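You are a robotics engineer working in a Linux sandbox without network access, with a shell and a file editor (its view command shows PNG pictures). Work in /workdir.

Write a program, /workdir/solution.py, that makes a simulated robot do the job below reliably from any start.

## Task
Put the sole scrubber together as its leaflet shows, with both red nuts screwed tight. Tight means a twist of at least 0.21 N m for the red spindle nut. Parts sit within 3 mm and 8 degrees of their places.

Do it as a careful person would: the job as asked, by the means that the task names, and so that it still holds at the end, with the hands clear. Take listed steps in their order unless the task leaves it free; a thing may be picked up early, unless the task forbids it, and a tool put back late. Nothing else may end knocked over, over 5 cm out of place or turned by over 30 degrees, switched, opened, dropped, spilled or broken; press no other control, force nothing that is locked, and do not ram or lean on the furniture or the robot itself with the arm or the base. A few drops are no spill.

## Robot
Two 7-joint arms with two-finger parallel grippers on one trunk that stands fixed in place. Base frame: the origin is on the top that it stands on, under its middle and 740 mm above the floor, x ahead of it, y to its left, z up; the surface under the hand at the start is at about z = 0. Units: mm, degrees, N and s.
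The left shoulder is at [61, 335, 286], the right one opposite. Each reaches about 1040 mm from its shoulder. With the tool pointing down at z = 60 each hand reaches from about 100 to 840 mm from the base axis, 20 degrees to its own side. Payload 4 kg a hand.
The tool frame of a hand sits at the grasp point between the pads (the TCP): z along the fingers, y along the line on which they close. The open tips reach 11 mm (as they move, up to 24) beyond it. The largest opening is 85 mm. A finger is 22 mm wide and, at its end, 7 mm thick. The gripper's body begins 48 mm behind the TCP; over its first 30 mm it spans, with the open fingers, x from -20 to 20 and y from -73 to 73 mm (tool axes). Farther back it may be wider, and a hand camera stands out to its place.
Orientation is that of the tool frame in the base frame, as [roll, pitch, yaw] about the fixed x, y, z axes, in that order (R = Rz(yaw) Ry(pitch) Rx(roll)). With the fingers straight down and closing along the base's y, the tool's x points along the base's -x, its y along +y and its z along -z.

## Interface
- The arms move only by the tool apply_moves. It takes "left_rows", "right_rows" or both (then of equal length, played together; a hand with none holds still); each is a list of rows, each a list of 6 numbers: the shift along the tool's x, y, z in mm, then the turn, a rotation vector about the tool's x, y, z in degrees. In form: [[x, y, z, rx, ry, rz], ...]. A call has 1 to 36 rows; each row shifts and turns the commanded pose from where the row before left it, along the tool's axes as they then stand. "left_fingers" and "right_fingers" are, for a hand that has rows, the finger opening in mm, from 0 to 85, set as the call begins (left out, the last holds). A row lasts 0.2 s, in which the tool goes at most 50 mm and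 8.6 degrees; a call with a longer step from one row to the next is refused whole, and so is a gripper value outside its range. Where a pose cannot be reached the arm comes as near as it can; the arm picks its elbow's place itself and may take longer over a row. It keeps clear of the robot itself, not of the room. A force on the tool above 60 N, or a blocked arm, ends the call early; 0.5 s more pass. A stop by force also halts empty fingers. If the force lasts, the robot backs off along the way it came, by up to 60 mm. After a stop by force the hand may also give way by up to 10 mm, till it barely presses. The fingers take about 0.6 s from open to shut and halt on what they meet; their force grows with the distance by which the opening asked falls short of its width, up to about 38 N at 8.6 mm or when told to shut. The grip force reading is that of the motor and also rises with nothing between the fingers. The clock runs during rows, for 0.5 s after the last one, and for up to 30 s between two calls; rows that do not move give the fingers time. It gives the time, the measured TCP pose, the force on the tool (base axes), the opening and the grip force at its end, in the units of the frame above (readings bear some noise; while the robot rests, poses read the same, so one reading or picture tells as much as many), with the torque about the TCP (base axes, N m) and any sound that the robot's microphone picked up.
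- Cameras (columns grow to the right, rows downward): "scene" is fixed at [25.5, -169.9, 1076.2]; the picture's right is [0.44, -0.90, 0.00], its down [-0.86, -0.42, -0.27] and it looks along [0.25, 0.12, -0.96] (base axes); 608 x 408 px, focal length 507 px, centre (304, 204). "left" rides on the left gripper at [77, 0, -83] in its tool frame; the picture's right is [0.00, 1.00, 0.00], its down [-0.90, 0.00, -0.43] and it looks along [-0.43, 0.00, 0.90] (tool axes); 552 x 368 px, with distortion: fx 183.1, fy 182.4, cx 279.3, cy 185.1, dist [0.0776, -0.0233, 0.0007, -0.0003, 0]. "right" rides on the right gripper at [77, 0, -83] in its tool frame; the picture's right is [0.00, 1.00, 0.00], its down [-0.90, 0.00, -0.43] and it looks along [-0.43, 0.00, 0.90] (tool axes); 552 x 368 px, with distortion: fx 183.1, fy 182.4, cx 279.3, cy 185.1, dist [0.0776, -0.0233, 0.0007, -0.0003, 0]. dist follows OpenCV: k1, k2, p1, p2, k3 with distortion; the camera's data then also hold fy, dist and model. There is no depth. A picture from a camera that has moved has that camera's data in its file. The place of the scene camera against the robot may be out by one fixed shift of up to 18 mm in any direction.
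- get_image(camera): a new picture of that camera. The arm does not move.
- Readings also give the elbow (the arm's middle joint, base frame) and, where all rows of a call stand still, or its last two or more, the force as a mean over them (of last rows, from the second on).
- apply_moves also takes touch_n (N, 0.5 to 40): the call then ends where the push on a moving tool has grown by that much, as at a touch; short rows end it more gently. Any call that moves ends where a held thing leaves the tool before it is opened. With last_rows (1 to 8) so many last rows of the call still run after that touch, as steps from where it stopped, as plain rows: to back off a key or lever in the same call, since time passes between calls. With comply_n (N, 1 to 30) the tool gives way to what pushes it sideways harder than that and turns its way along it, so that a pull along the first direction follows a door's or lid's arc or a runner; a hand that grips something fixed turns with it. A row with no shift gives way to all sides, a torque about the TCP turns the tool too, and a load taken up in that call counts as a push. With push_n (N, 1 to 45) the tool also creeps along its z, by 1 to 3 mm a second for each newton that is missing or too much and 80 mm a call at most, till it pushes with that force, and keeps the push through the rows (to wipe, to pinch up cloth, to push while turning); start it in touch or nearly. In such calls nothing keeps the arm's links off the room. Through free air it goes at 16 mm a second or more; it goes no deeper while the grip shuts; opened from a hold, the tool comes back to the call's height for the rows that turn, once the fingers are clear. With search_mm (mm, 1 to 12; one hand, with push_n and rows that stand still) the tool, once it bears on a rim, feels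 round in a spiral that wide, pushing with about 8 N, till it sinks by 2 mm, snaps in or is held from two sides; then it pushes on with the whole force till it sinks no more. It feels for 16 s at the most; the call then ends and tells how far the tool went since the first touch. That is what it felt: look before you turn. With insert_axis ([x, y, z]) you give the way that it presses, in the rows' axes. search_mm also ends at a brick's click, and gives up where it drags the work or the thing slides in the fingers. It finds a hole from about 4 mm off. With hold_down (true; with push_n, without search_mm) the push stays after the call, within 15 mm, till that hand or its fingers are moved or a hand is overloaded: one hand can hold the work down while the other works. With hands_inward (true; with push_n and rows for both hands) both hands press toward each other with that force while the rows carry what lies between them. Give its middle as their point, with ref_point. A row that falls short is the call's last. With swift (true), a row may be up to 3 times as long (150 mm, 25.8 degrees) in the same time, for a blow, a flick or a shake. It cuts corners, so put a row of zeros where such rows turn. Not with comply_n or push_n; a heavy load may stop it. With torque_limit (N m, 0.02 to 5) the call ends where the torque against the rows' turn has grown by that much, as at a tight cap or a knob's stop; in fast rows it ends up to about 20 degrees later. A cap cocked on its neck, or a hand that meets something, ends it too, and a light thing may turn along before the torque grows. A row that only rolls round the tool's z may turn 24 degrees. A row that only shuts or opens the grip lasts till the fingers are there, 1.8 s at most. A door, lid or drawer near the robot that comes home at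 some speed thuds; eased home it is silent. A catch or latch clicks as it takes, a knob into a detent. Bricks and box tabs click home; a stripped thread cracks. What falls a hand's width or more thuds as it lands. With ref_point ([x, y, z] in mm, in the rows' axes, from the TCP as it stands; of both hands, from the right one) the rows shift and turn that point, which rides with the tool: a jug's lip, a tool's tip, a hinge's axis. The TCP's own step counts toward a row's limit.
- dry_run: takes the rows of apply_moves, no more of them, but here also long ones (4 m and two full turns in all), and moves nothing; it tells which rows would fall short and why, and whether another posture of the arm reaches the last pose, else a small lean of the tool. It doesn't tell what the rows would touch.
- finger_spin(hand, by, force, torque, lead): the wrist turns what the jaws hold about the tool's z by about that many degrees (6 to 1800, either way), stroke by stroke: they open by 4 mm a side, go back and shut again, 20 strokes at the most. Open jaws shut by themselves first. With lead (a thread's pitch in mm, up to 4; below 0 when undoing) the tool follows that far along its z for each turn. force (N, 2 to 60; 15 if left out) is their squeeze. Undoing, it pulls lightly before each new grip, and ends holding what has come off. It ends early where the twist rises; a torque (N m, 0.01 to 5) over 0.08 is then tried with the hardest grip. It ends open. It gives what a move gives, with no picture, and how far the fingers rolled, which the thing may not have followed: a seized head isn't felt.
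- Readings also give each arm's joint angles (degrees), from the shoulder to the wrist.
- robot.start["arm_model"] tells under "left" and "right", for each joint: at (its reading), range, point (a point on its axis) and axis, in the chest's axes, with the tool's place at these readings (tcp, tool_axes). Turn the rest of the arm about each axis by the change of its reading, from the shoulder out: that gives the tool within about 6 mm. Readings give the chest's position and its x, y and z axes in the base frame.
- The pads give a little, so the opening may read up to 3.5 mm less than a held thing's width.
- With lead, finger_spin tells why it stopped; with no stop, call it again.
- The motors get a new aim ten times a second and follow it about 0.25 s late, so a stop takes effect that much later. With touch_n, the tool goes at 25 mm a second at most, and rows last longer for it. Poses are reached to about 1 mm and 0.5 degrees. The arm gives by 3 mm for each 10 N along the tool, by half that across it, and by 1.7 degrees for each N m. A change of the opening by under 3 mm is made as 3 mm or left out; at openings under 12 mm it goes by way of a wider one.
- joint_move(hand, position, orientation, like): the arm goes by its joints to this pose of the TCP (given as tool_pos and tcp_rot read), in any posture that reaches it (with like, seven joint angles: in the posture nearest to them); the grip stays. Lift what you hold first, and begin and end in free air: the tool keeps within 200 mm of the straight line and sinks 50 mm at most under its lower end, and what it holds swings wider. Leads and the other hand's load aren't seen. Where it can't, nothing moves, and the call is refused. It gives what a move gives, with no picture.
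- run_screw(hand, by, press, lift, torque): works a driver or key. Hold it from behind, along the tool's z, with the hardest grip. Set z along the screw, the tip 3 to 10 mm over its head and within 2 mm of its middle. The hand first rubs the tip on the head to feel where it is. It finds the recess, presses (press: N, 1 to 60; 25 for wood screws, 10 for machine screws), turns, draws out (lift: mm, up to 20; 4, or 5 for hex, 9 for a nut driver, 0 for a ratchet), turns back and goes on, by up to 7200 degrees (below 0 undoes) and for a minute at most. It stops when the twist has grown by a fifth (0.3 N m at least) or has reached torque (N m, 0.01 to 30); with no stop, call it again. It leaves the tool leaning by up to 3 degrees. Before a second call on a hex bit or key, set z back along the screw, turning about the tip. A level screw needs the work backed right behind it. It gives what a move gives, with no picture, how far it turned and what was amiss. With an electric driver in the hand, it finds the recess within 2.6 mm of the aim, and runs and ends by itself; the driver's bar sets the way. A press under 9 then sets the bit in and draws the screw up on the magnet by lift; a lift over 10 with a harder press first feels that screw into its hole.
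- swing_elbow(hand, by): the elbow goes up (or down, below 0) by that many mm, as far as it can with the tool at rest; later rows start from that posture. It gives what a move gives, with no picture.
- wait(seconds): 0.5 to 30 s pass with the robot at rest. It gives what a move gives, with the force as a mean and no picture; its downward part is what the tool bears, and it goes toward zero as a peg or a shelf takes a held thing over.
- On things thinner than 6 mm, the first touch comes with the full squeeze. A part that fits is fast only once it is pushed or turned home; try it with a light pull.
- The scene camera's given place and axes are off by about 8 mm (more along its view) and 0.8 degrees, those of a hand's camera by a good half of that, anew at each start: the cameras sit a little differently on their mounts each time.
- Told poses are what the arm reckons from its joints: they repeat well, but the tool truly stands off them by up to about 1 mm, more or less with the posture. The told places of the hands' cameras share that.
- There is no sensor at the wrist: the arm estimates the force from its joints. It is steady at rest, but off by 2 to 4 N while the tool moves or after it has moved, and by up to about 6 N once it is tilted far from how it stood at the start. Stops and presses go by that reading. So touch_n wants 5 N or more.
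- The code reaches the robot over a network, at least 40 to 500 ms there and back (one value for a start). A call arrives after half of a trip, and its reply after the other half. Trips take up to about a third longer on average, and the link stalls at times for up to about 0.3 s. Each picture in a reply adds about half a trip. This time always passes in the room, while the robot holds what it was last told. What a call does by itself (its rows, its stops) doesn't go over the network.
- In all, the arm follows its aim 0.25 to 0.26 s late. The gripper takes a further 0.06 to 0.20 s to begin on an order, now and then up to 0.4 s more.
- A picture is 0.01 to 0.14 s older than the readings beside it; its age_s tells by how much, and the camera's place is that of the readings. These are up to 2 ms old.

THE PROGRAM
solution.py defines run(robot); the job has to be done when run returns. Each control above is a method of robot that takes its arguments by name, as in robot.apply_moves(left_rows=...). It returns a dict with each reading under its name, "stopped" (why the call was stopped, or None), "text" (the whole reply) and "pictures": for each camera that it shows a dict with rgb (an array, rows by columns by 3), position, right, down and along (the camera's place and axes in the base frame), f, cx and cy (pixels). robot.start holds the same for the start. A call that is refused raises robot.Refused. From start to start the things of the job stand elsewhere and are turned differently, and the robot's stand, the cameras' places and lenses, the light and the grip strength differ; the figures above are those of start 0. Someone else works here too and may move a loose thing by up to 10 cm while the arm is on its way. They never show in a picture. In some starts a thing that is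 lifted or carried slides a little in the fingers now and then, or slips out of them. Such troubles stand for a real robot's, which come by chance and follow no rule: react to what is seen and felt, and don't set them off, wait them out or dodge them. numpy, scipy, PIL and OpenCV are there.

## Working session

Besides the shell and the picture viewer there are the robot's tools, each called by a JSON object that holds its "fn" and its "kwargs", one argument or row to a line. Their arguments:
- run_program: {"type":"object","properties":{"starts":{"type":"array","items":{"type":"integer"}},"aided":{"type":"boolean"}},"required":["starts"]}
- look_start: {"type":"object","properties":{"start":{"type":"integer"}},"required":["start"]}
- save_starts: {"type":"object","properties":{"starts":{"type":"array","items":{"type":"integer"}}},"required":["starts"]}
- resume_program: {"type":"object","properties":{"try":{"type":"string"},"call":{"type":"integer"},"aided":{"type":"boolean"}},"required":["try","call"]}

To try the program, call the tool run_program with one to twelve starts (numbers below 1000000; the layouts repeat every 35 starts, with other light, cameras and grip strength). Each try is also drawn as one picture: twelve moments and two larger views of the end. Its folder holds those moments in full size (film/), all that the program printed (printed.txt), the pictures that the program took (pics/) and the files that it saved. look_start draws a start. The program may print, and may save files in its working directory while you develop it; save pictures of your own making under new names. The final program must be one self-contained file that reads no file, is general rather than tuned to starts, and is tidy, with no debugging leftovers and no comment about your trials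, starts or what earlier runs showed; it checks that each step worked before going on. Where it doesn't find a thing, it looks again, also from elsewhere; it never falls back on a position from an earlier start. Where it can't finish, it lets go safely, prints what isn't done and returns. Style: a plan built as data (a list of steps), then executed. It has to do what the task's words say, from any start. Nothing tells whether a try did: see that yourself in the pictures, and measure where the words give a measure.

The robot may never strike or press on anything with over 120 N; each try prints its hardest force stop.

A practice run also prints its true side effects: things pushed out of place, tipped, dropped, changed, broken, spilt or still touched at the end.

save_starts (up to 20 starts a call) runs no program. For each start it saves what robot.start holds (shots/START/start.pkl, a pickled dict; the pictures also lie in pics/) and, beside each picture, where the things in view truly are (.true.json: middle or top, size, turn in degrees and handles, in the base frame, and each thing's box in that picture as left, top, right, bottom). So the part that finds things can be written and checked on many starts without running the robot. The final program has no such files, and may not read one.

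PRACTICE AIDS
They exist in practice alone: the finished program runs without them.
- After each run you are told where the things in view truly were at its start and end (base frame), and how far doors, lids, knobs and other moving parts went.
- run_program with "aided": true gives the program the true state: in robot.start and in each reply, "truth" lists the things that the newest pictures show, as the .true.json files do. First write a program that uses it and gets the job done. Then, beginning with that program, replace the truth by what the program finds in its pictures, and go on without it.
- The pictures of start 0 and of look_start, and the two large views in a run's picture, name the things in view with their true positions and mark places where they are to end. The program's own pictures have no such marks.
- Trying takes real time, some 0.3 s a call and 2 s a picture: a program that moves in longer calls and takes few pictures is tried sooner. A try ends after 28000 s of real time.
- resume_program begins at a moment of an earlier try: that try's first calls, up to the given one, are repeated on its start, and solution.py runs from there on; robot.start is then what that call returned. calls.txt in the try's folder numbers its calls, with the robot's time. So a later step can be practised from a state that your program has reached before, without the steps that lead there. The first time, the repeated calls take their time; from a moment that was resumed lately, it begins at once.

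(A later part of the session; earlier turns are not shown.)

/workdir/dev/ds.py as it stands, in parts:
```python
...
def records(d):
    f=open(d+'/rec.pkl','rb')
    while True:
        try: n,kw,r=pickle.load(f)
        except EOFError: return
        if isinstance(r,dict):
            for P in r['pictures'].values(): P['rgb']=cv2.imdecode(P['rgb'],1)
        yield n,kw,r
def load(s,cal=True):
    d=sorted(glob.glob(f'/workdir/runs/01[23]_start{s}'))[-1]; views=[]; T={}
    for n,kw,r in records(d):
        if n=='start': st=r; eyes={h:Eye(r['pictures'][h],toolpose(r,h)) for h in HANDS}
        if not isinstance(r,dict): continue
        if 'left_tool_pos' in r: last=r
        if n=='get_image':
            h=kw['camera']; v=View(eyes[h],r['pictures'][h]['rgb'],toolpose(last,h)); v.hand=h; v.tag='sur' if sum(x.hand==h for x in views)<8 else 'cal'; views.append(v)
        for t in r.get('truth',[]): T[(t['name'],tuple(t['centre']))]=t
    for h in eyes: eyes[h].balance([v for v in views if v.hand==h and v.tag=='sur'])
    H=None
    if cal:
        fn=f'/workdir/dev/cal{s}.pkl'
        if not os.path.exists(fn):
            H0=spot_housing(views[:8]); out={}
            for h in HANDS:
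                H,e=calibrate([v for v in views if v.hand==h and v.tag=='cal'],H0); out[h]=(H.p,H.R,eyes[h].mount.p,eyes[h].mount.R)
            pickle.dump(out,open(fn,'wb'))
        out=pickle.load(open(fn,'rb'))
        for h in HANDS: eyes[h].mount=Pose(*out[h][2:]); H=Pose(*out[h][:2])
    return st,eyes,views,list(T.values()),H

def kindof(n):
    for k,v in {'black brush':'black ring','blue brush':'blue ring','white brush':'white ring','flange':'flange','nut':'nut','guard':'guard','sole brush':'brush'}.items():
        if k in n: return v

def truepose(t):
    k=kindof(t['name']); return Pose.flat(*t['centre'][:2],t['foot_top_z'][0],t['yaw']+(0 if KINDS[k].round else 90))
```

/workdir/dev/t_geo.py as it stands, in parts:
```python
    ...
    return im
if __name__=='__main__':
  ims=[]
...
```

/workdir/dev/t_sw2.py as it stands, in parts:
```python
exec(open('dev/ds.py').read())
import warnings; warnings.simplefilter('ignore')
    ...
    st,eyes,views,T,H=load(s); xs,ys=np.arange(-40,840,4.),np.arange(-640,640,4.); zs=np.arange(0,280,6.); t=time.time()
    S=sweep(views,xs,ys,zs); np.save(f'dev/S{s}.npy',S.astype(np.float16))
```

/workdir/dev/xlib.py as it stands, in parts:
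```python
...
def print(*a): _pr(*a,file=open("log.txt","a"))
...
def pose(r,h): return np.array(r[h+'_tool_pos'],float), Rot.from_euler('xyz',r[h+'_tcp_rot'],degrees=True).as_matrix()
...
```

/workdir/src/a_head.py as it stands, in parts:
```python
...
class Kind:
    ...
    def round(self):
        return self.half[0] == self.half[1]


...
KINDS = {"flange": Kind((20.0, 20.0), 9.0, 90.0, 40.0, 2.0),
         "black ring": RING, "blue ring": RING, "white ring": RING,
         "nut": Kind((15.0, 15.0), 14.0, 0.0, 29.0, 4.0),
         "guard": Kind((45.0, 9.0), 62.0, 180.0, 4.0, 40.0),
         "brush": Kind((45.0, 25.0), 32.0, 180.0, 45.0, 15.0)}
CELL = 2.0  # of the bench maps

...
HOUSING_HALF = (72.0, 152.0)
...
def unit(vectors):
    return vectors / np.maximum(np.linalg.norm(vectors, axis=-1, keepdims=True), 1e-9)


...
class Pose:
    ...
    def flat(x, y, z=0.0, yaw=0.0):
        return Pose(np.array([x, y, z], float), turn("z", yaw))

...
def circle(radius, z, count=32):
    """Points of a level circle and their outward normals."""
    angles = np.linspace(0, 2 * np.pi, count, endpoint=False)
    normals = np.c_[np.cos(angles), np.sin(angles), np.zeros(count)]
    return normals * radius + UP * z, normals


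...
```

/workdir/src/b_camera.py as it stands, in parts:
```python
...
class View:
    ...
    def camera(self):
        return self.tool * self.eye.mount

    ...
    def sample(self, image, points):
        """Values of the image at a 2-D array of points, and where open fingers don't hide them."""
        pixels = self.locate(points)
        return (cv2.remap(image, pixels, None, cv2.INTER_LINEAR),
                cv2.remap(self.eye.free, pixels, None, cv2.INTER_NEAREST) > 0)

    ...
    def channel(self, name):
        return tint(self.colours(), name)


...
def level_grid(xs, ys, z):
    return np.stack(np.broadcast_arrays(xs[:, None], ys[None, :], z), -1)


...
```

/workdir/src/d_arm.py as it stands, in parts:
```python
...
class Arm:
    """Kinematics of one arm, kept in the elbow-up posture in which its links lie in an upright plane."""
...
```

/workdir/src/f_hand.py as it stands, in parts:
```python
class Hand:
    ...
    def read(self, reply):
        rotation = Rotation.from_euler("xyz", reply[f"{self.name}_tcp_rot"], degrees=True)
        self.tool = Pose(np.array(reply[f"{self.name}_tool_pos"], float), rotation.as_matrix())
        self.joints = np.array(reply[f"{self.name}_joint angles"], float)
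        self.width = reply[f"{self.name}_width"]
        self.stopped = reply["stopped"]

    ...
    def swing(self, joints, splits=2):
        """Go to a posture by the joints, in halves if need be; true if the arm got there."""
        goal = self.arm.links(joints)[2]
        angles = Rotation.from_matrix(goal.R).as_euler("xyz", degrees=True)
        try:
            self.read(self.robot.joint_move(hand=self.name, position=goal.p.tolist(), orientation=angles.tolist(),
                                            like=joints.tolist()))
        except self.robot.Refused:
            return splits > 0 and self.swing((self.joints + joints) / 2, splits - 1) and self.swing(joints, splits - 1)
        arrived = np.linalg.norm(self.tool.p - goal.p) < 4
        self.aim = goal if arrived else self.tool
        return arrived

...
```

View /workdir/viz/m1.png

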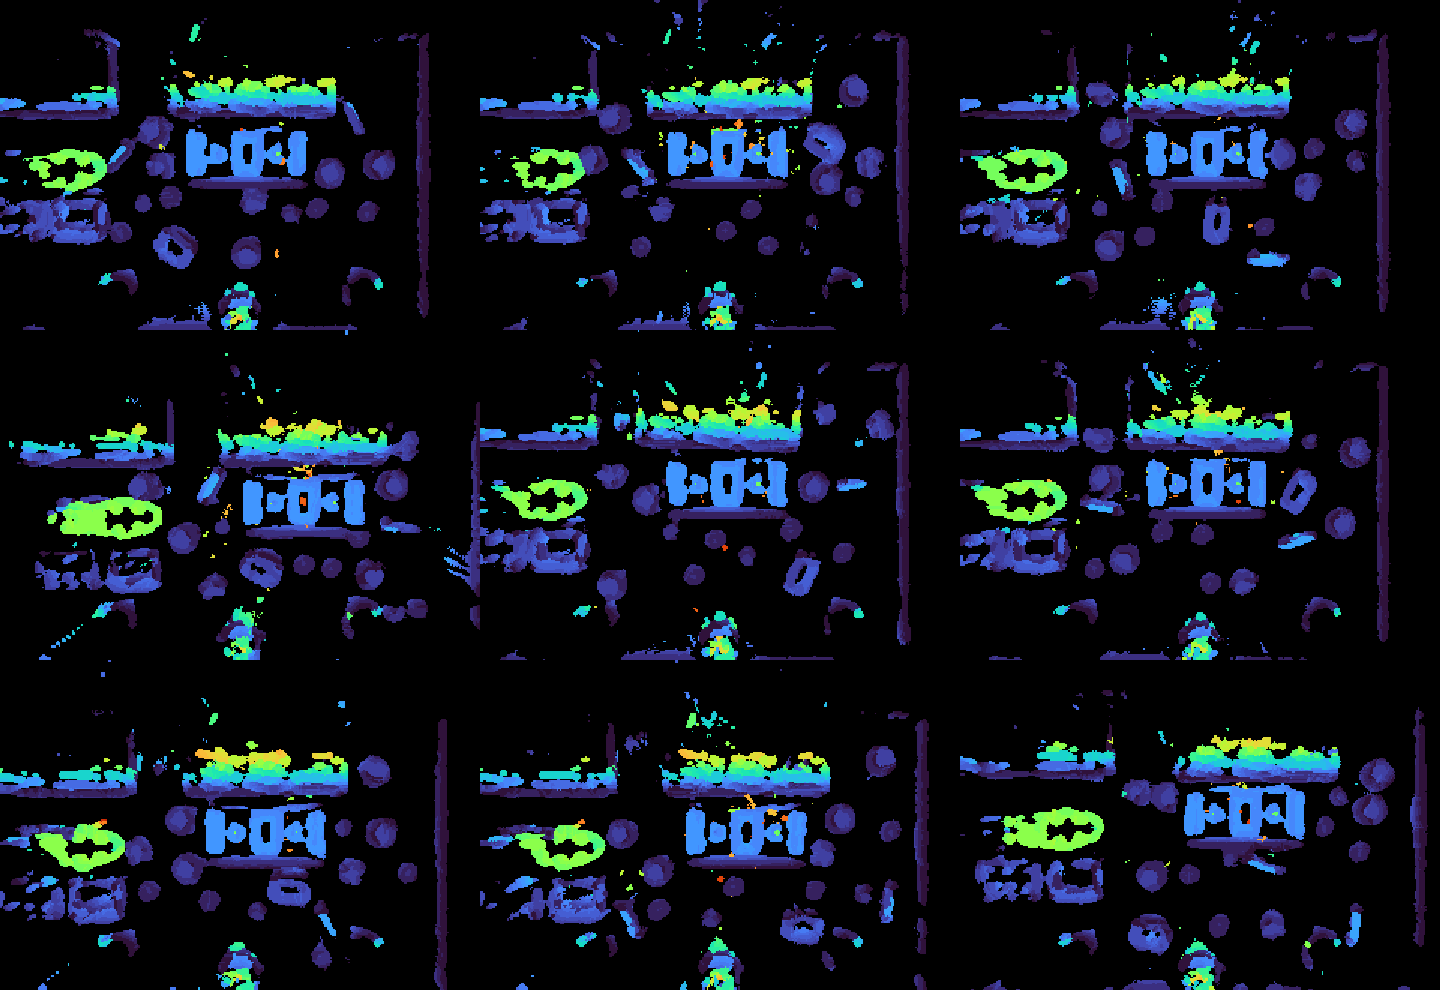

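```bash
cd /workdir && cat > src/e_map.py <<'E'
# ---------------------------------------------------------------- what stands in the way

class Solid:
    """An upright convex prism with a level or sloping top."""

    def __init__(self, corners, top, slope=(0.0, 0.0), shrink=0.0):
        self.corners = cv2.convexHull(np.asarray(corners, np.float32)[:, :2].copy())[:, 0].astype(float)
        self.normals = unit(np.roll(self.corners, -1, 0) - self.corners)[:, ::-1] * [1, -1]
        self.offsets = (self.normals * self.corners).sum(1) - shrink
        self.top, self.slope = top, np.array(slope)

    @staticmethod
    def box(pose, half, top):
        return Solid(pose([[x * half[0], y * half[1], 0] for x, y in product((-1, 1), (-1, 1))]), top)

    @staticmethod
    def column(middle, radius, top):
        return Solid(circle(radius, 0, 16)[0][:, :2] + middle[:2], top)

    def distance(self, points):
        side = (points[..., :2] @ self.normals.T - self.offsets).max(-1)
        above = (points[..., 2] - self.top - points[..., :2] @ self.slope) / np.hypot(1, np.linalg.norm(self.slope))
        return np.hypot(np.maximum(side, 0), np.maximum(above, 0)) + np.minimum(np.maximum(side, above), 0)


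def part_solid(name, pose):
    kind = KINDS[name]
    top = pose.p[2] + kind.height
    return Solid.column(pose.p, kind.half[0], top) if kind.round else Solid.box(pose, kind.half, top)


def sweep_heights(views, xs, ys):
    """Points at which the views agree on the pattern that they see, from a sweep of level planes."""
    shades = [cv2.GaussianBlur(np.log(view.channel("light") + 0.15), (0, 0), 0.7) for view in views]
    levels, agreement = np.arange(0, 280, LEVEL_STEP), []
    for z in levels:
        grid = level_grid(xs, ys, z).astype(np.float32)
        total, squares, count = np.zeros((3, len(xs), len(ys)), np.float32)
        for view, shade in zip(views, shades):
            if view.camera.p[2] > z + 50:
                pattern, seen = view.sample(shade, grid)
                seen = cv2.GaussianBlur(seen.astype(np.float32), (0, 0), 1.5) > 0.999
                pattern -= cv2.GaussianBlur(pattern, (0, 0), 1.5)
                pattern *= seen / np.sqrt(cv2.GaussianBlur(pattern * pattern, (0, 0), 1.8) + 1e-3)
                total, squares, count = total + pattern, squares + pattern * pattern, count + seen
        agreement.append(cv2.GaussianBlur(total * total - squares, (0, 0), 1.8) / np.maximum(count * (count - 1), 12))
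    return level_grid(xs, ys, levels[np.argmax(agreement, 0)])[np.max(agreement, 0) > 0.25]


def clusters(points, least):
    """Groups of at least so many points that hang together."""
    cells = np.round((points - points.min(0)) / [2 * CELL, 2 * CELL, LEVEL_STEP]).astype(int)
    filled = np.zeros(cells.max(0) + 1, bool)
    filled[tuple(cells.T)] = True
    labels = ndimage.label(ndimage.maximum_filter(filled, (7, 7, 4)))[0][tuple(cells.T)]
    return [points[labels == label] for label in np.flatnonzero(np.bincount(labels) >= least)]


def enclose(points):
    """A solid round the points; a leaning board is taken to go on above what was seen of it."""
    middle = points.mean(0)
    plane = least_squares(lambda k: (points - middle) @ [k[0], k[1], -1] + k[2], np.zeros(3), loss="cauchy", f_scale=6.0)
    slope, steepness = plane.x[:2], np.linalg.norm(plane.x[:2])
    if steepness < 0.7 or np.median(np.abs(plane.fun)) > 9:
        return Solid(points, np.percentile(points[:, 2], 90) + 8, shrink=6.0)
    board = points[np.abs(plane.fun) < 15, :2]
    top = middle[2] + plane.x[2] - middle[:2] @ slope
    foot, ridge = (board + np.outer(z - top - board @ slope, slope) / steepness ** 2 for z in (0.0, BOARD_Z))
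    return Solid(np.r_[foot, ridge], top + 5, slope, shrink=3.0)


def wall_behind(point, outward):
    """The solid that begins at the point and fills all in the outward direction."""
    along = np.array([-outward[1], outward[0]])
    return Solid([point + 2000 * (a * along + b * outward) for a, b in product((-1, 1), (0, 1))], 3000.0)


def map_bench(views, known):
    """Solids for all that the views show besides the known solids: furniture, leaflets and walls."""
    points = sweep_heights(views, np.arange(-40, 840, 2 * CELL), np.arange(-640, 640, 2 * CELL))
    points = points[np.min([solid.distance(points) for solid in known], 0) > 22]
    solids = [enclose(group) for group in clusters(points[points[:, 2] > 15], 120)]
    inside = np.concatenate([solid.corners for solid in known])
    for line in clusters(points[points[:, 2] < 9], 200):
        spread, axes = np.linalg.eigh(np.cov(line[:, :2].T))
        middle = line[:, :2].mean(0)
        outward = axes[:, 0] * np.sign((middle - inside.mean(0)) @ axes[:, 0])
        if spread[0] < 15 ** 2 and spread[1] > 60 ** 2 and ((inside - middle) @ outward).max() < 0:
            solids.append(wall_behind(middle, outward))
    unseen = wall_behind(np.array([max(inside[:, 0].max() + 80, 700), 0.0]), np.array([1.0, 0.0]))
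    return solids + [unseen]
E
python - <<'E'
s=open('/workdir/src/a_head.py').read()
s=s.replace('CELL = 2.0  # of the bench maps','CELL, LEVEL_STEP = 2.0, 6.0  # of the bench maps\nBOARD_Z = 300.0  # how high a leaning board is taken to be')
open('/workdir/src/a_head.py','w').write(s)
E
cat > dev/t_map.py <<'E'
exec(open('dev/ds.py').read())
xs,ys=np.arange(-40,840,4.),np.arange(-640,640,4.); zs=np.arange(0,280,6.); ims=[]
def known_of(T,H):
    K=[part_solid(kindof(t['name']),truepose(t)) for t in T if kindof(t['name'])]
    K+=[Solid.box(H,HOUSING_HALF,57)]+[Solid.column(H([0,s*80,0]),8,143) for s in(-1,1)]+[Solid.column(np.array([61,s*335]),50,700) for s in (-1,1)]+[Solid.column(np.array([0,0]),62,1100)]
    return K
if __name__=='__main__':
  for s in map(int,sys.argv[1:]):
    st,eyes,views,T,H=load(s)
    S=np.load(f'dev/S{s}.npy').astype(np.float32); z=zs[S.argmax(0)]; c=S.max(0)
    sweep_heights=lambda *a: level_grid(xs,ys,z)[c>.25]
    K=known_of(T,H); sol=map_bench(views,K); pickle.dump([vars(x) for x in sol],open(f'dev/sol{s}.pkl','wb'))
    im=cv2.applyColorMap((z*255/280).astype(np.uint8),cv2.COLORMAP_TURBO); im[c<.25]=0; im//=2
    im=cv2.resize(im[::-1,::-1],None,fx=1.1,fy=1.1,interpolation=0); px=lambda p:np.round(np.c_[(638-p[:,1]),(838-p[:,0])]*1.1/4).astype(np.int32)
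    for x in K: cv2.polylines(im,[px(x.corners)],True,(0,255,0))
    for x in sol:
        cv2.polylines(im,[px(x.corners)],True,(255,255,255)); m=x.corners.mean(0); cv2.putText(im,'%d'%(x.top+m@x.slope),tuple(map(int,px(m[None])[0])),0,.35,(0,255,255))
    for t in T:
        if 'leaflet' in t['name']: cv2.polylines(im,[px(Solid.box(Pose.flat(*t['centre'][:2],0,t['yaw']),np.array(t['size'][:2])/2,0).corners)],True,(0,0,255))
    print(s,[(np.round(x.slope,2).tolist()) for x in sol if x.slope.any()],[np.round(x.distance(H.p[None])[0]) for x in sol if x.top==3000])
    cv2.putText(im,str(s),(5,15),0,.5,(255,255,255)); ims.append(im)
  cv2.imwrite('viz/m1.png',np.vstack([np.hstack(ims[i:i+4]) for i in range(0,len(ims),4)]))
E
python dev/t_map.py $(seq 0 19)
```

```text
0 [[0.74, 0.0], [1.49, -0.02], [1.56, -0.02]] [np.float64(470.0), np.float64(272.0)]
1 [[0.7, -0.01], [1.6, 0.01], [1.43, -0.08]] [np.float64(468.0), np.float64(276.0)]
2 [[1.66, -0.01], [1.34, -0.0], [-0.6, -0.76]] [np.float64(470.0), np.float64(322.0)]
3 [[0.72, 0.0], [1.35, -0.05]] [np.float64(470.0), np.float64(100.0), np.float64(112.0), np.float64(272.0)]
4 [[1.44, -0.01], [1.59, -0.0]] [np.float64(470.0), np.float64(272.0)]
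5 [[0.73, -0.01], [1.53, -0.01], [1.39, -0.03]] [np.float64(468.0), np.float64(275.0)]
6 [[0.74, 0.01], [1.57, 0.01], [1.42, -0.06]] [np.float64(469.0), np.float64(272.0)]
7 [[1.6, 0.01], [1.61, 0.03], [0.91, -0.11]] [np.float64(470.0), np.float64(271.0)]
8 [[1.61, 0.05], [1.43, -0.03], [1.62, 0.0]] [np.float64(466.0), np.float64(322.0)]
9 [[1.49, -0.01], [1.53, 0.02]] [np.float64(470.0), np.float64(272.0)]
10 [[1.47, -0.06], [1.59, -0.07]] [np.float64(468.0), np.float64(323.0)]
11 [[1.55, 0.03], [1.39, -0.03]] [np.float64(471.0), np.float64(271.0)]
12 [[1.36, -0.03], [1.58, -0.04]] [np.float64(469.0), np.float64(271.0)]
13 [[1.34, -0.11]] [np.float64(469.0), np.float64(272.0)]
14 [[0.76, 0.01], [1.5, -0.03], [1.57, 0.01]] [np.float64(468.0), np.float64(114.0), np.float64(272.0)]
15 [[0.73, 0.01], [1.54, -0.01], [1.58, 0.0]] [np.float64(466.0), np.float64(272.0)]
16 [[1.23, -0.06]] [np.float64(471.0), np.float64(272.0)]
17 [[1.44, 0.0], [1.6, 0.0]] [np.float64(470.0), np.float64(322.0)]
18 [[1.59, -0.01], [1.46, 0.0]] [np.float64(349.0)]
19 [[1.61, -0.02], [1.52, 0.02], [1.08, -0.08]] [np.float64(469.0), np.float64(271.0)]
```

View /workdir/viz/m1.png

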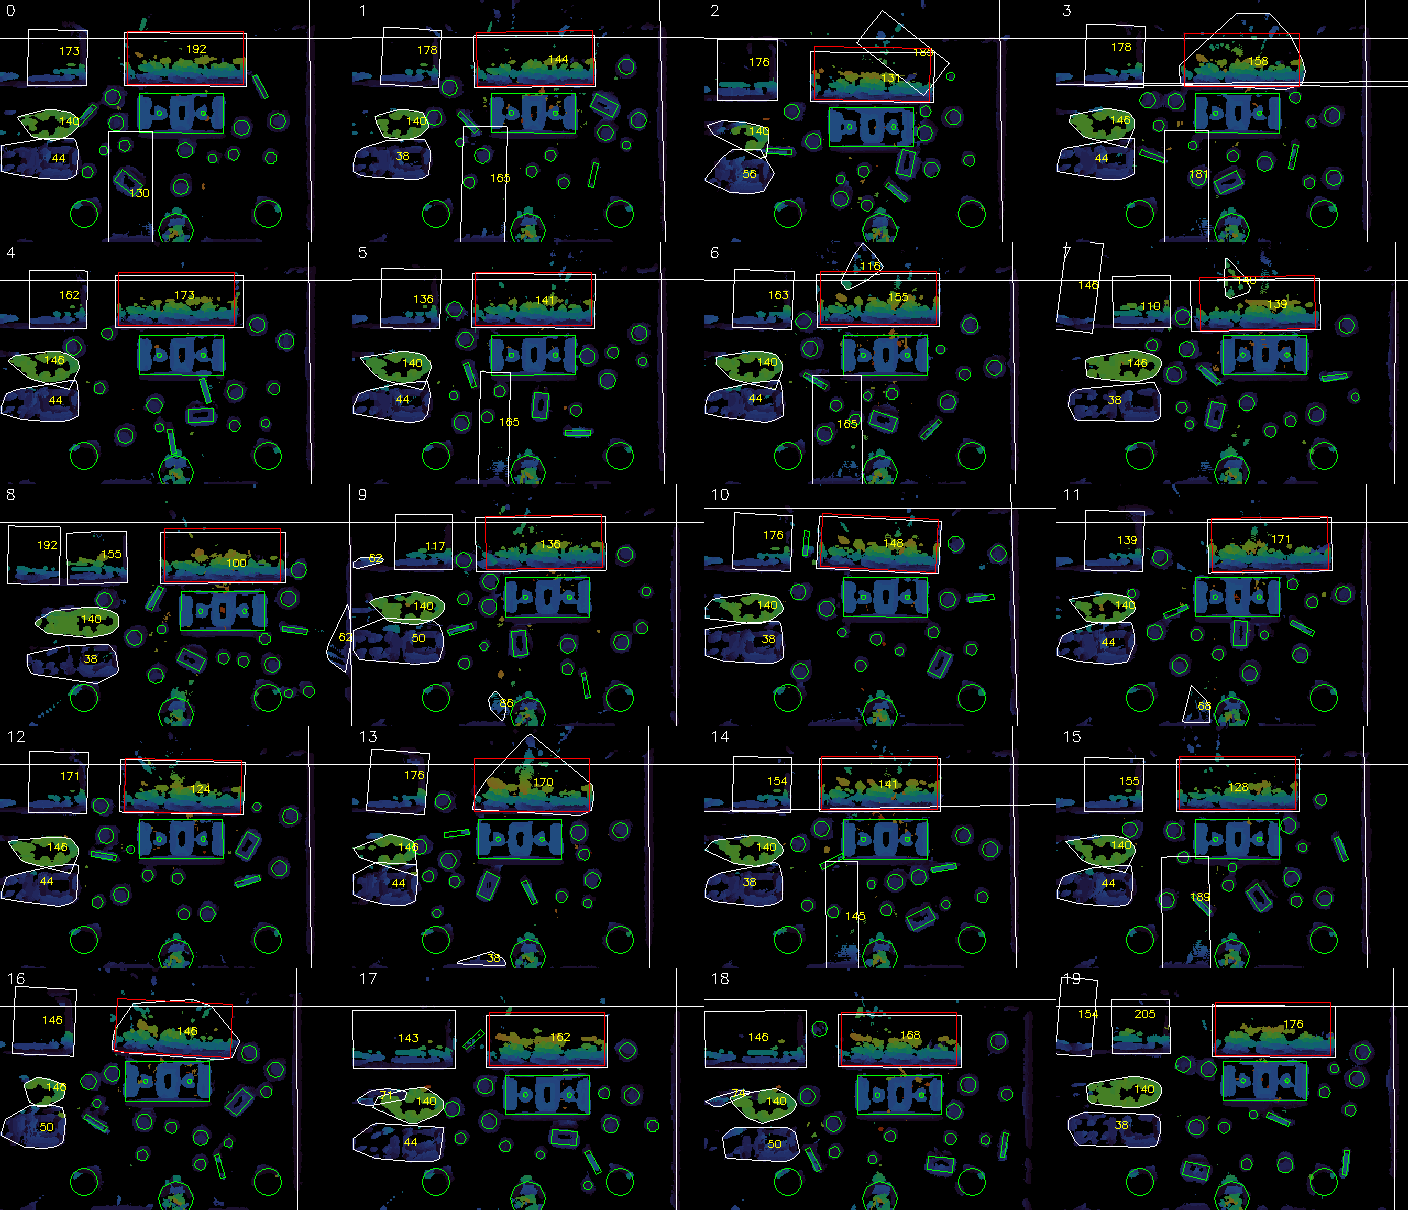

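```bash
cd /workdir && python - <<'E'
s=open('src/e_map.py').read()
i=s.index('def enclose')
s=s[:i]+'''def enclose(points):
    """A solid round the points; a leaning board is taken to go on above what was seen of it."""
    level = np.c_[points[:, :2], np.ones(len(points))]
    triples = np.random.default_rng(0).integers(len(points), size=(300, 3))
    planes = (np.linalg.pinv(level[triples]) @ points[triples, 2:])[..., 0]
    fits = np.abs(planes @ level.T - points[:, 2]) < 10
    board = fits[fits.sum(1).argmax()]
    *slope, top = np.linalg.lstsq(level[board], points[board, 2], rcond=None)[0]
    steepness = np.linalg.norm(slope)
    if steepness < 1 or board.mean() < 0.4 or points[board, 2].min() > 40:
        return Solid(points, np.percentile(points[:, 2], 90) + 8, shrink=6.0)
    seen = points[board, :2]
    foot, ridge = (seen + np.outer(z - top - seen @ slope, slope) / steepness ** 2 for z in (0.0, BOARD_Z))
    return Solid(np.r_[foot, ridge], top + 5, slope, shrink=3.0)


def wall_behind(outward, offset):
    """The solid that fills all beyond a line."""
    along = np.array([-outward[1], outward[0]])
    return Solid([2000 * a * along + (offset + 2000 * b) * outward for a, b in product((-1, 1), (0, 1))], 3000.0)


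def find_walls(marks, inside):
    """Walls that rise from long straight marks on the bench, beyond all the points inside."""
    walls = []
    while True:
        best = (150, None, None)
        for outward in circle(1, 0, 720)[1][:, :2]:
            beyond = np.sort(marks @ outward)
            beyond = beyond[beyond > (inside @ outward).max()]
            counts = np.searchsorted(beyond, beyond + 14) - np.arange(len(beyond))
            if len(beyond) and counts.max() > best[0]:
                best = (counts.max(), outward, beyond[counts.argmax()] + 7)
        _, outward, offset = best
        if outward is None:
            return walls
        walls.append(wall_behind(outward, offset))
        marks = marks[marks @ outward < offset - 25]


def map_bench(views, known):
    """Solids for all that the views show besides the known solids: furniture, leaflets and walls."""
    def clear_of(solids, points):
        return points[np.min([solid.distance(points) for solid in solids], 0) > 22]

    points = clear_of(known, sweep_heights(views, np.arange(60, 840, 2 * CELL), np.arange(-680, 680, 2 * CELL)))
    solids = [enclose(group) for group in clusters(points[points[:, 2] > 15], 120)]
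    solids = [solid for solid in solids if solid.distance(np.array([k.middle for k in known])).min() > 0]
    inside = np.concatenate([solid.corners for solid in known])
    unseen = wall_behind(np.array([1.0, 0.0]), max(inside[:, 0].max() + 80, 700))
    return solids + [unseen] + find_walls(clear_of(solids + [unseen], points[points[:, 2] < 9])[:, :2], inside)
'''
s=s.replace('''        self.top, self.slope = top, np.array(slope)
''','''        self.top, self.slope = top, np.array(slope)
        self.middle = np.append(self.corners.mean(0), 0.0)
''')
open('src/e_map.py','w').write(s)
s=open('dev/t_map.py').read()
s=s.replace("level_grid(xs,ys,z)[c>.25]","level_grid(xs,ys,z)[(c>.25)&(xs[:,None]>=60)]").replace("if x.top==3000])","if x.top==3000],'toe',np.round(min(x.distance(H([[-42,365,125.]]))[0] for x in sol)))")
open('dev/t_map.py','w').write(s)
E
python dev/t_map.py $(seq 0 19) | sed 's/np.float64//g'
```

```text
0 [[1.59, 0.02], [1.57, -0.02]] [(272.0), (471.0)] toe 17.0
1 [[1.59, 0.02], [1.14, -0.11]] [(276.0), (475.0)] toe 21.0
2 [[1.65, -0.01], [1.27, 0.01]] [(322.0), (473.0)] toe 15.0
3 [[1.59, -0.02], [1.33, -0.04]] [(272.0), (474.0)] toe 17.0
4 [[1.7, 0.05], [1.61, -0.01]] [(272.0), (475.0)] toe 13.0
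5 [[1.61, -0.0], [1.47, 0.03]] [(275.0), (471.0)] toe 13.0
6 [[1.71, 0.01], [1.66, -0.02]] [(272.0), (475.0)] toe 17.0
7 [[1.69, 0.03], [1.59, 0.03], [1.04, -0.14]] [(271.0), (471.0)] toe 18.0
8 [[1.55, 0.05], [1.27, -0.03], [1.6, -0.01]] [(322.0), (465.0)] toe 19.0
9 [[1.68, -0.01], [1.56, 0.03]] [(272.0), (473.0)] toe 15.0
10 [[1.52, -0.04], [1.58, -0.09]] [(323.0), (475.0)] toe 13.0
11 [[1.6, 0.03], [1.48, 0.03]] [(271.0), (472.0)] toe 12.0
12 [[1.64, 0.04], [1.67, -0.03]] [(271.0), (472.0)] toe 16.0
13 [[1.71, -0.03], [1.36, -0.14]] [(272.0), (468.0)] toe 22.0
14 [[1.63, 0.01], [1.63, 0.01]] [(272.0), (471.0)] toe 13.0
15 [[1.67, 0.01], [1.64, -0.0]] [(272.0), (471.0)] toe 13.0
16 [[1.58, -0.08], [1.18, -0.07]] [(272.0), (469.0)] toe 14.0
17 [[1.27, -0.0], [1.62, 0.01]] [(322.0), (473.0)] toe 19.0
18 [[1.64, -0.01], [1.37, -0.01]] [(349.0), (472.0)] toe 18.0
19 [[1.61, -0.02], [1.7, 0.01], [1.19, -0.12]] [(271.0), (471.0)] toe 17.0
```

View /workdir/viz/m1.png

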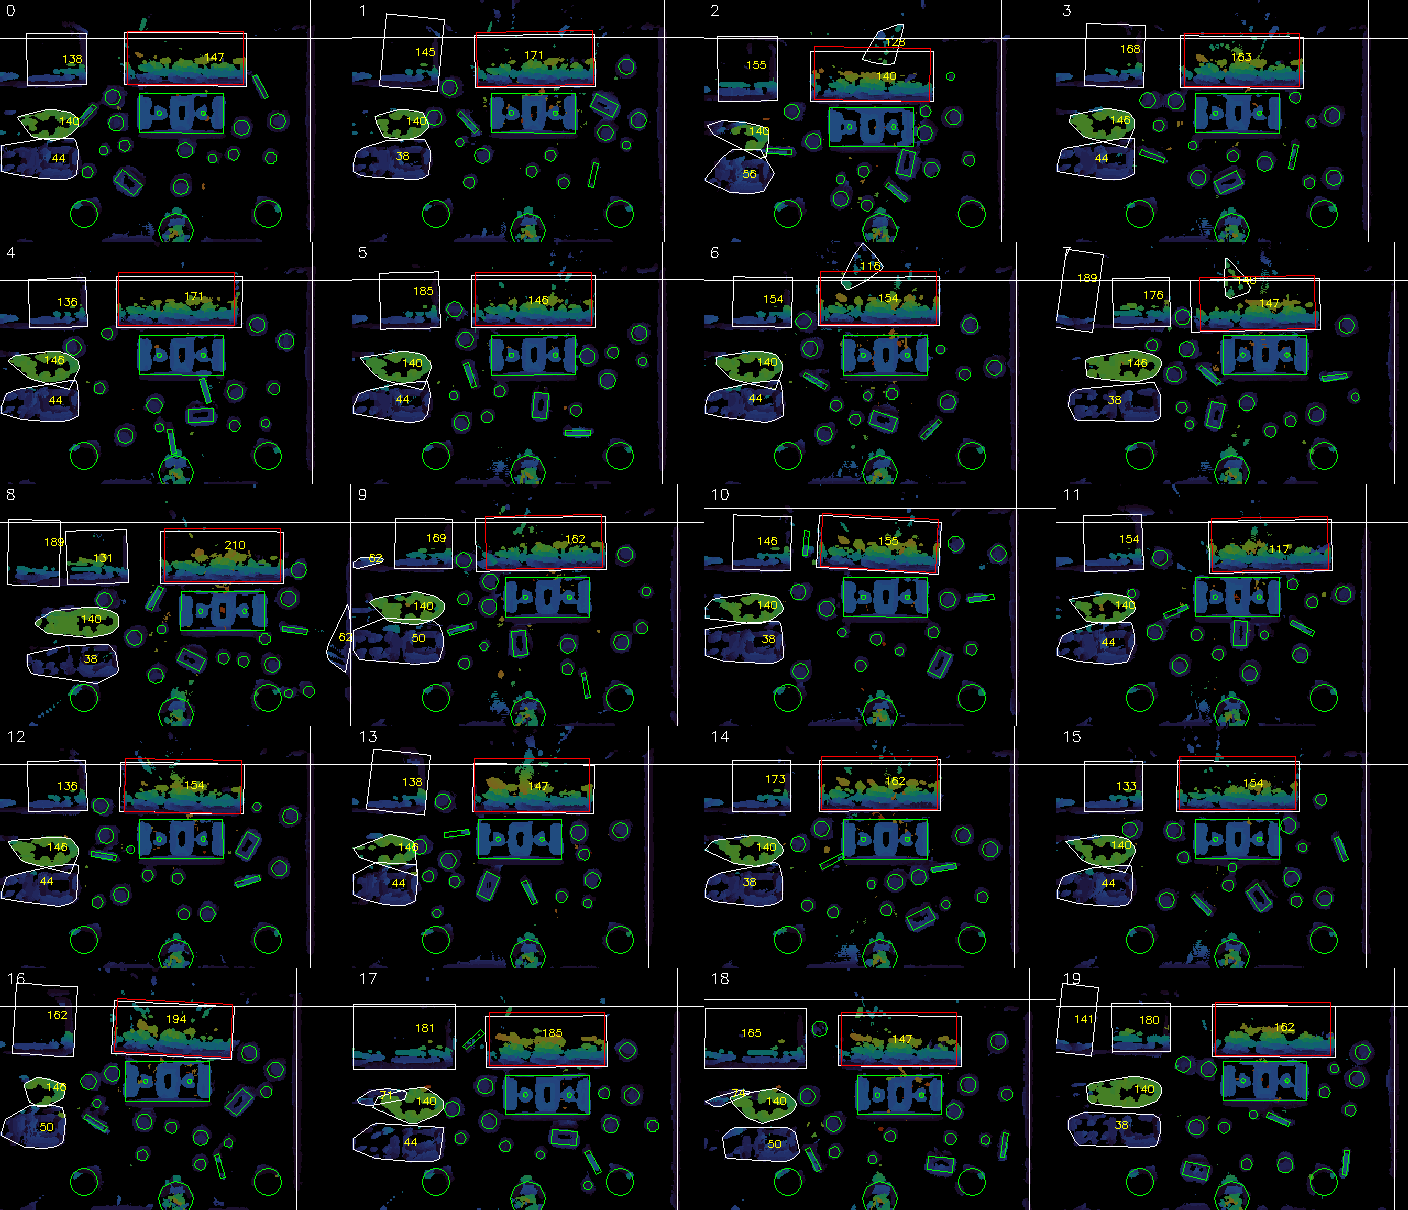

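```bash
cd /workdir && python - <<'E'
exec(open('dev/ds.py').read())
st,eyes,views,T,H=load(0)
a=Arm(st,'right'); print(a.upper,a.fore,a.hand,a.limits.tolist(),a.shoulder)
for n,kw,r in records('runs/012_start0'):
    if n in('get_image','joint_move'): print(n,list(r.keys()),r['text'][:300].replace('\n','|'))
    if n=='get_image': break
E
grep -h -o "stop [^F]*F" runs/0{08,09,10,11}_start0/log.txt | sed 's/[0-9.]\+/N/g' | sort | uniq -c | sort -rn | head; grep -h spin runs/009_start0/log.txt | cut -c1-400 | head -8; cat dev/e8.py | head -60
```

```text
420.8619023357519 314.45461341665515 309.50021001609224 [[-172.0, 172.0], [-123.0, 123.0], [-172.0, 172.0], [22.0, 141.0], [-172.0, 172.0], [-113.0, 113.0], [-172.0, 172.0]] [  60.03 -329.81  285.8 ]
joint_move ['stopped', 'text', 'clock', 'left_tool_pos', 'left_tcp_rot', 'left_force', 'left_ft_torque', 'left_width', 'left_grasp_force', 'left_joint angles', 'left_elbow', 'right_tool_pos', 'right_tcp_rot', 'right_force', 'right_ft_torque', 'right_width', 'right_grasp_force', 'right_joint angles', 'right_elbow', 'chest position', 'chest axes', 'truth', 'pictures'] clock: 3.4|left_tool_pos: [449.0, 330.3, 1026.8]|left_tcp_rot: [-80.0, -0.1, -90.2]|left_force: [-3.8, 4.1, -0.8]|left_ft_torque: [0.23, 0.04, -0.3]|left_width: 85.3|left_grasp_force: 0.1|left_joint angles: [0.4, -9.9, 1.0, 39.7, -1.0, 50.2, 90.6]|left_elbow: [-12.0, 336.0, 700.1]|right_tool_pos: [4
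joint_move ['stopped', 'text', 'clock', 'left_tool_pos', 'left_tcp_rot', 'left_force', 'left_ft_torque', 'left_width', 'left_grasp_force', 'left_joint angles', 'left_elbow', 'right_tool_pos', 'right_tcp_rot', 'right_force', 'right_ft_torque', 'right_width', 'right_grasp_force', 'right_joint angles', 'right_elbow', 'chest position', 'chest axes', 'truth', 'pictures'] clock: 7.4|left_tool_pos: [449.0, 330.1, 1026.6]|left_tcp_rot: [-80.0, 0.0, -90.2]|left_force: [-3.6, 4.8, -1.3]|left_ft_torque: [0.26, -0.03, -0.39]|left_width: 85.3|left_grasp_force: 0.0|left_joint angles: [0.4, -9.9, 0.9, 39.9, -0.9, 50.0, 90.6]|left_elbow: [-13.0, 336.2, 700.1]|right_tool_pos: [
get_image ['stopped', 'text', 'taken', 'truth', 'pictures'] taken
     77 stop None F
     18 stop stopped in row N (right hand): the force on the tool changed by as much as was asked; the commanded pose now lies on the row's line, as far along as the tool got F
      1 stop stopped in row N (right hand): the arm was blocked (upper arm on something outside); the commanded pose is now the measured one F
   truth [('red spindle nut', [263.0, -132.0, 7.0], 14.0, 0)]
   truth [('red spindle nut', [263.0, -132.0, 7.0], 14.0, 1)]
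   truth [('flange', [428.0, -100.0, 124.0], -180.0, 0), ('flange', [428.0, -100.0, 61.0], -90.0, 0), ('red spindle nut', [427.0, -100.0, 169.0], 15.0, 1)]
   truth [('flange', [428.0, -100.0, 124.0], -180.0, 0), ('flange', [428.0, -100.0, 61.0], -90.0, 0), ('red spindle nut', [428.0, -100.0, 142.0], 15.0, 0)]
spin clock: 238.6|left_tool_pos: [350.1, 330.0, 400.0]|left_tcp_rot: [-179.9, 0.0, -90.0]|left_force: [-0.2, 0.7, 1.0]|left_mean force: [-0.26, 0.76, 1.14]|left_ft_torque: [0.08, -0.22, 0.01]|left_width: 55.1|left_grasp_force: 0.1|right_tool_pos: [428.4, -100.1, 159.0]|right_tcp_rot: [179.5, -0.2, -90.3]|right_force: [-0.7, -0.4, -0.8]|right_mean force: [-0.57, -0.3, -0.8]|right_ft_torque: [0.16, 
shot spin 0.9s
   truth [('flange', [428.0, -100.0, 124.0], -180.0, 0), ('flange', [428.0, -100.0, 61.0], -90.0, 0), ('red spindle nut', [428.0, -100.0, 140.0], 15.0, 0)]
spin clock: 300.1|left_tool_pos: [350.1, 330.0, 400.0]|left_tcp_rot: [-179.9, 0.0, -90.0]|left_force: [-0.1, 0.7, 1.1]|left_mean force: [-0.18, 0.74, 1.14]|left_ft_torque: [0.09, -0.21, 0.0]|left_width: 55.1|left_grasp_force: 0.1|right_tool_pos: [428.5, -100.7, 157.1]|right_tcp_rot: [179.6, -0.3, -90.2]|right_force: [0.0, 0.2, -1.4]|right_mean force: [0.22, 0.17, -1.56]|right_ft_torque: [-0.08, -0
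def run(robot):
    x=X(robot); h='right'; ch={h:Chain(robot.start,h)}
    def brief(r): return '|'.join(l for l in r['text'].split('\n') if not any(k in l for k in ('chest','elbow','angles','allow','left_','mean','grasp')))
    def look(h,tag):
        r=x.shot(h,tag); p,_=pose(x.r,h)
        print('   truth',[(t['name'],t['centre'],t['yaw'],t['tilt']) for t in r['truth'] if ('guard' in t['name'] or 'flat' in t['name']) and t['centre'][2]>50])
    def view(h,p,yaw,tag=None):
        R=down(yaw); q=ch[h].ana(p,R); x.jm(h,p,R,q)
    def grip(h,w,n=1):
        x.r=robot.apply_moves(**{h+'_rows':[[0]*6]*n,h+'_fingers':w}); print('grip',w,x.r[h+'_width'])
    def trial(S,zs,offs):
        for dx,dy,da in offs:
            print('=====',dx,dy,da)
            x.go(h,[S[0]+dx,S[1]+dy,zs+14],down(-180+da)); x.go(h,[S[0]+dx,S[1]+dy,zs-2],down(-180+da),step=2,touch_n=5); look(h,'t')
            x.r=robot.apply_moves(right_rows=[[0]*6]*3,push_n=8,search_mm=4); print('spin',brief(x.r)); look(h,'s')
            p,R=pose(x.r,h); x.go(h,p+[0,0,15],R)
    view(h,[175,174,200],-129); x.go(h,[175,174,36],down(-129),68); grip(h,0); x.go(h,[175,174,210],down(-129)); view(h,[428,-20,210],-180)
    trial((428,-20),86,[(0,0,0),(2,0,0),(0,1.5,0),(-1.5,-1.5,1),(1,1,-2)])
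    x.go(h,[428,-20,210],down(-180)); view(h,[175,174,200],-129); x.go(h,[175,174,37],down(-129)); grip(h,70); x.go(h,[175,174,210],down(-129))
    view(h,[525,-307,200],-151); x.go(h,[525,-307,110],down(-151),38); x.go(h,[525,-307,66],down(-151)); grip(h,0); x.go(h,[525,-307,220],down(-151)); view(h,[428,-155,220],-180)
    trial((429,-155),116,[(0,0,0),(2,0,0),(0,1.5,0),(-1.5,-1.5,1),(1,1,-2)])
```

```bash
cd /workdir && grep -h "^spin" runs/009_start0/log.txt runs/010_start0/log.txt | sed 's/left_[^|]*|//g' | cut -c1-700 | sed -n '1p;4,7p'; python - <<'E'
import pickle
S=pickle.load(open('runs/009_start0/shots.pkl','rb'))
print({k:v for k,v in S[-1]['last'].items() if k not in('truth',)})
E
```

```text
spin clock: 238.6|right_tool_pos: [428.4, -100.1, 159.0]|right_tcp_rot: [179.5, -0.2, -90.3]|right_force: [-0.7, -0.4, -0.8]|right_mean force: [-0.57, -0.3, -0.8]|right_ft_torque: [0.16, -0.01, -0.07]|right_width: 44.1|right_grasp_force: 0.1|fingers rolled: 720.0|strokes: 5
spin 0.15 the twist at the wrist rose to the torque asked for clock: 372.7|right_tool_pos: [428.5, -99.5, 155.0]|right_tcp_rot: [179.1, -0.5, -97.1]|right_force: [-0.1, -0.5, -1.4]|right_mean force: [-0.18, -0.54, -1.51]|right_ft_torque: [0.08, 0.02, 0.0]|right_width: 44.1|right_grasp_force: 0.0|fingers rolled: 2.0|strokes: 2|stopped: the twist at the wrist rose to the torque asked for ['stopped', 'text', 'clock', 'chest position', 'chest axes', 'fingers rolled', 'strokes', 'truth', 'pictures']
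spin 0.25 the twist at the wrist rose to the torque asked for clock: 385.0|right_tool_pos: [428.6, -99.3, 154.8]|right_tcp_rot: [179.6, -0.7, -116.0]|right_force: [-1.6, 0.9, -2.0]|right_mean force: [-1.74, 0.98, -1.95]|right_ft_torque: [-0.06, -0.22, 0.1]|right_width: 44.1|right_grasp_force: 0.0|fingers rolled: 11.0|strokes: 2|stopped: the twist at the wrist rose to the torque asked for ['stopped', 'text', 'clock', 'chest position', 'chest axes', 'fingers rolled', 'strokes', 'truth', 'pictures']
spin 0.35 the twist at the wrist rose to the torque asked for clock: 396.7|right_tool_pos: [428.5, -99.3, 154.1]|right_tcp_rot: [179.7, -0.7, -118.5]|right_force: [0.2, -0.4, -1.5]|right_mean force: [0.28, -0.3, -1.47]|right_ft_torque: [0.14, 0.03, 0.11]|right_width: 44.1|right_grasp_force: 0.2|fingers rolled: 0.0|strokes: 2|stopped: the twist at the wrist rose to the torque asked for ['stopped', 'text', 'clock', 'chest position', 'chest axes', 'fingers rolled', 'strokes', 'truth', 'pictures']
spin 0.5 the twist at the wrist rose to the torque asked for clock: 408.7|right_tool_pos: [429.1, -99.2, 153.9]|right_tcp_rot: [179.9, -0.6, -126.4]|right_force: [0.6, -0.6, -2.2]|right_mean force: [0.46, -0.66, -2.31]|right_ft_torque: [0.16, 0.09, 0.1]|right_width: 44.1|right_grasp_force: 0.0|fingers rolled: 1.0|strokes: 2|stopped: the twist at the wrist rose to the torque asked for ['stopped', 'text', 'clock', 'chest position', 'chest axes', 'fingers rolled', 'strokes', 'truth', 'pictures']
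{'stopped': None, 'text': 'clock: 360.9\nleft_tool_pos: [350.1, 329.9, 400.0]\nleft_tcp_rot: [-179.9, 0.0, -90.0]\nleft_force: [-0.1, 0.6, 1.2]\nleft_mean force: [-0.06, 0.66, 1.15]\nleft_ft_torque: [0.11, -0.23, 0.0]\nleft_width: 55.1\nleft_grasp_force: 0.0\nleft_joint angles: [6.6, -3.6, 6.4, 92.9, 0.4, 90.6, 89.7]\nleft_elbow: [35.0, 337.9, 706.1]\nright_tool_pos: [428.6, -99.6, 154.8]\nright_tcp_rot: [178.9, -0.2, -90.4]\nright_force: [-0.7, 0.8, -1.9]\nright_mean force: [-0.53, 0.67, -1.86]\nright_ft_torque: [0.09, -0.02, 0.02]\nright_width: 44.1\nright_grasp_force: 0.0\nright_joint angles: [53.2, 29.4, 31.5, 101.8, -18.5, 55.1, -104.4]\nright_elbow: [190.9, -166.0, 650.9]\nchest position: [0.1, 0.2, 285.8]\nchest axes: [[1.0, 0.0, 0.0], [0.0, 1.0, 0.0], [0.0, 0.0, 1.0]]\nfingers rolled: 720.0\nstrokes: 6', 'clock': 360.9, 'left_tool_pos': [350.1, 329.9, 400.0], 'left_tcp_rot': [-179.9, 0.0, -90.0], 'left_force': [-0.1, 0.6, 1.2], 'left_mean force': [-0.06, 0.66, 1.15], 'left_ft_torque': [0.11, -0.23, 0.0], 'left_width': 55.1, 'left_grasp_force': 0.0, 'left_joint angles': [6.6, -3.6, 6.4, 92.9, 0.4, 90.6, 89.7], 'left_elbow': [35.0, 337.9, 706.1], 'right_tool_pos': [428.6, -99.6, 154.8], 'right_tcp_rot': [178.9, -0.2, -90.4], 'right_force': [-0.7, 0.8, -1.9], 'right_mean force': [-0.53, 0.67, -1.86], 'right_ft_torque': [0.09, -0.02, 0.02], 'right_width': 44.1, 'right_grasp_force': 0.0, 'right_joint angles': [53.2, 29.4, 31.5, 101.8, -18.5, 55.1, -104.4], 'right_elbow': [190.9, -166.0, 650.9], 'chest position': [0.1, 0.2, 285.8], 'chest axes': [[1.0, 0.0, 0.0], [0.0, 1.0, 0.0], [0.0, 0.0, 1.0]], 'fingers rolled': 720.0, 'strokes': 6}
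```

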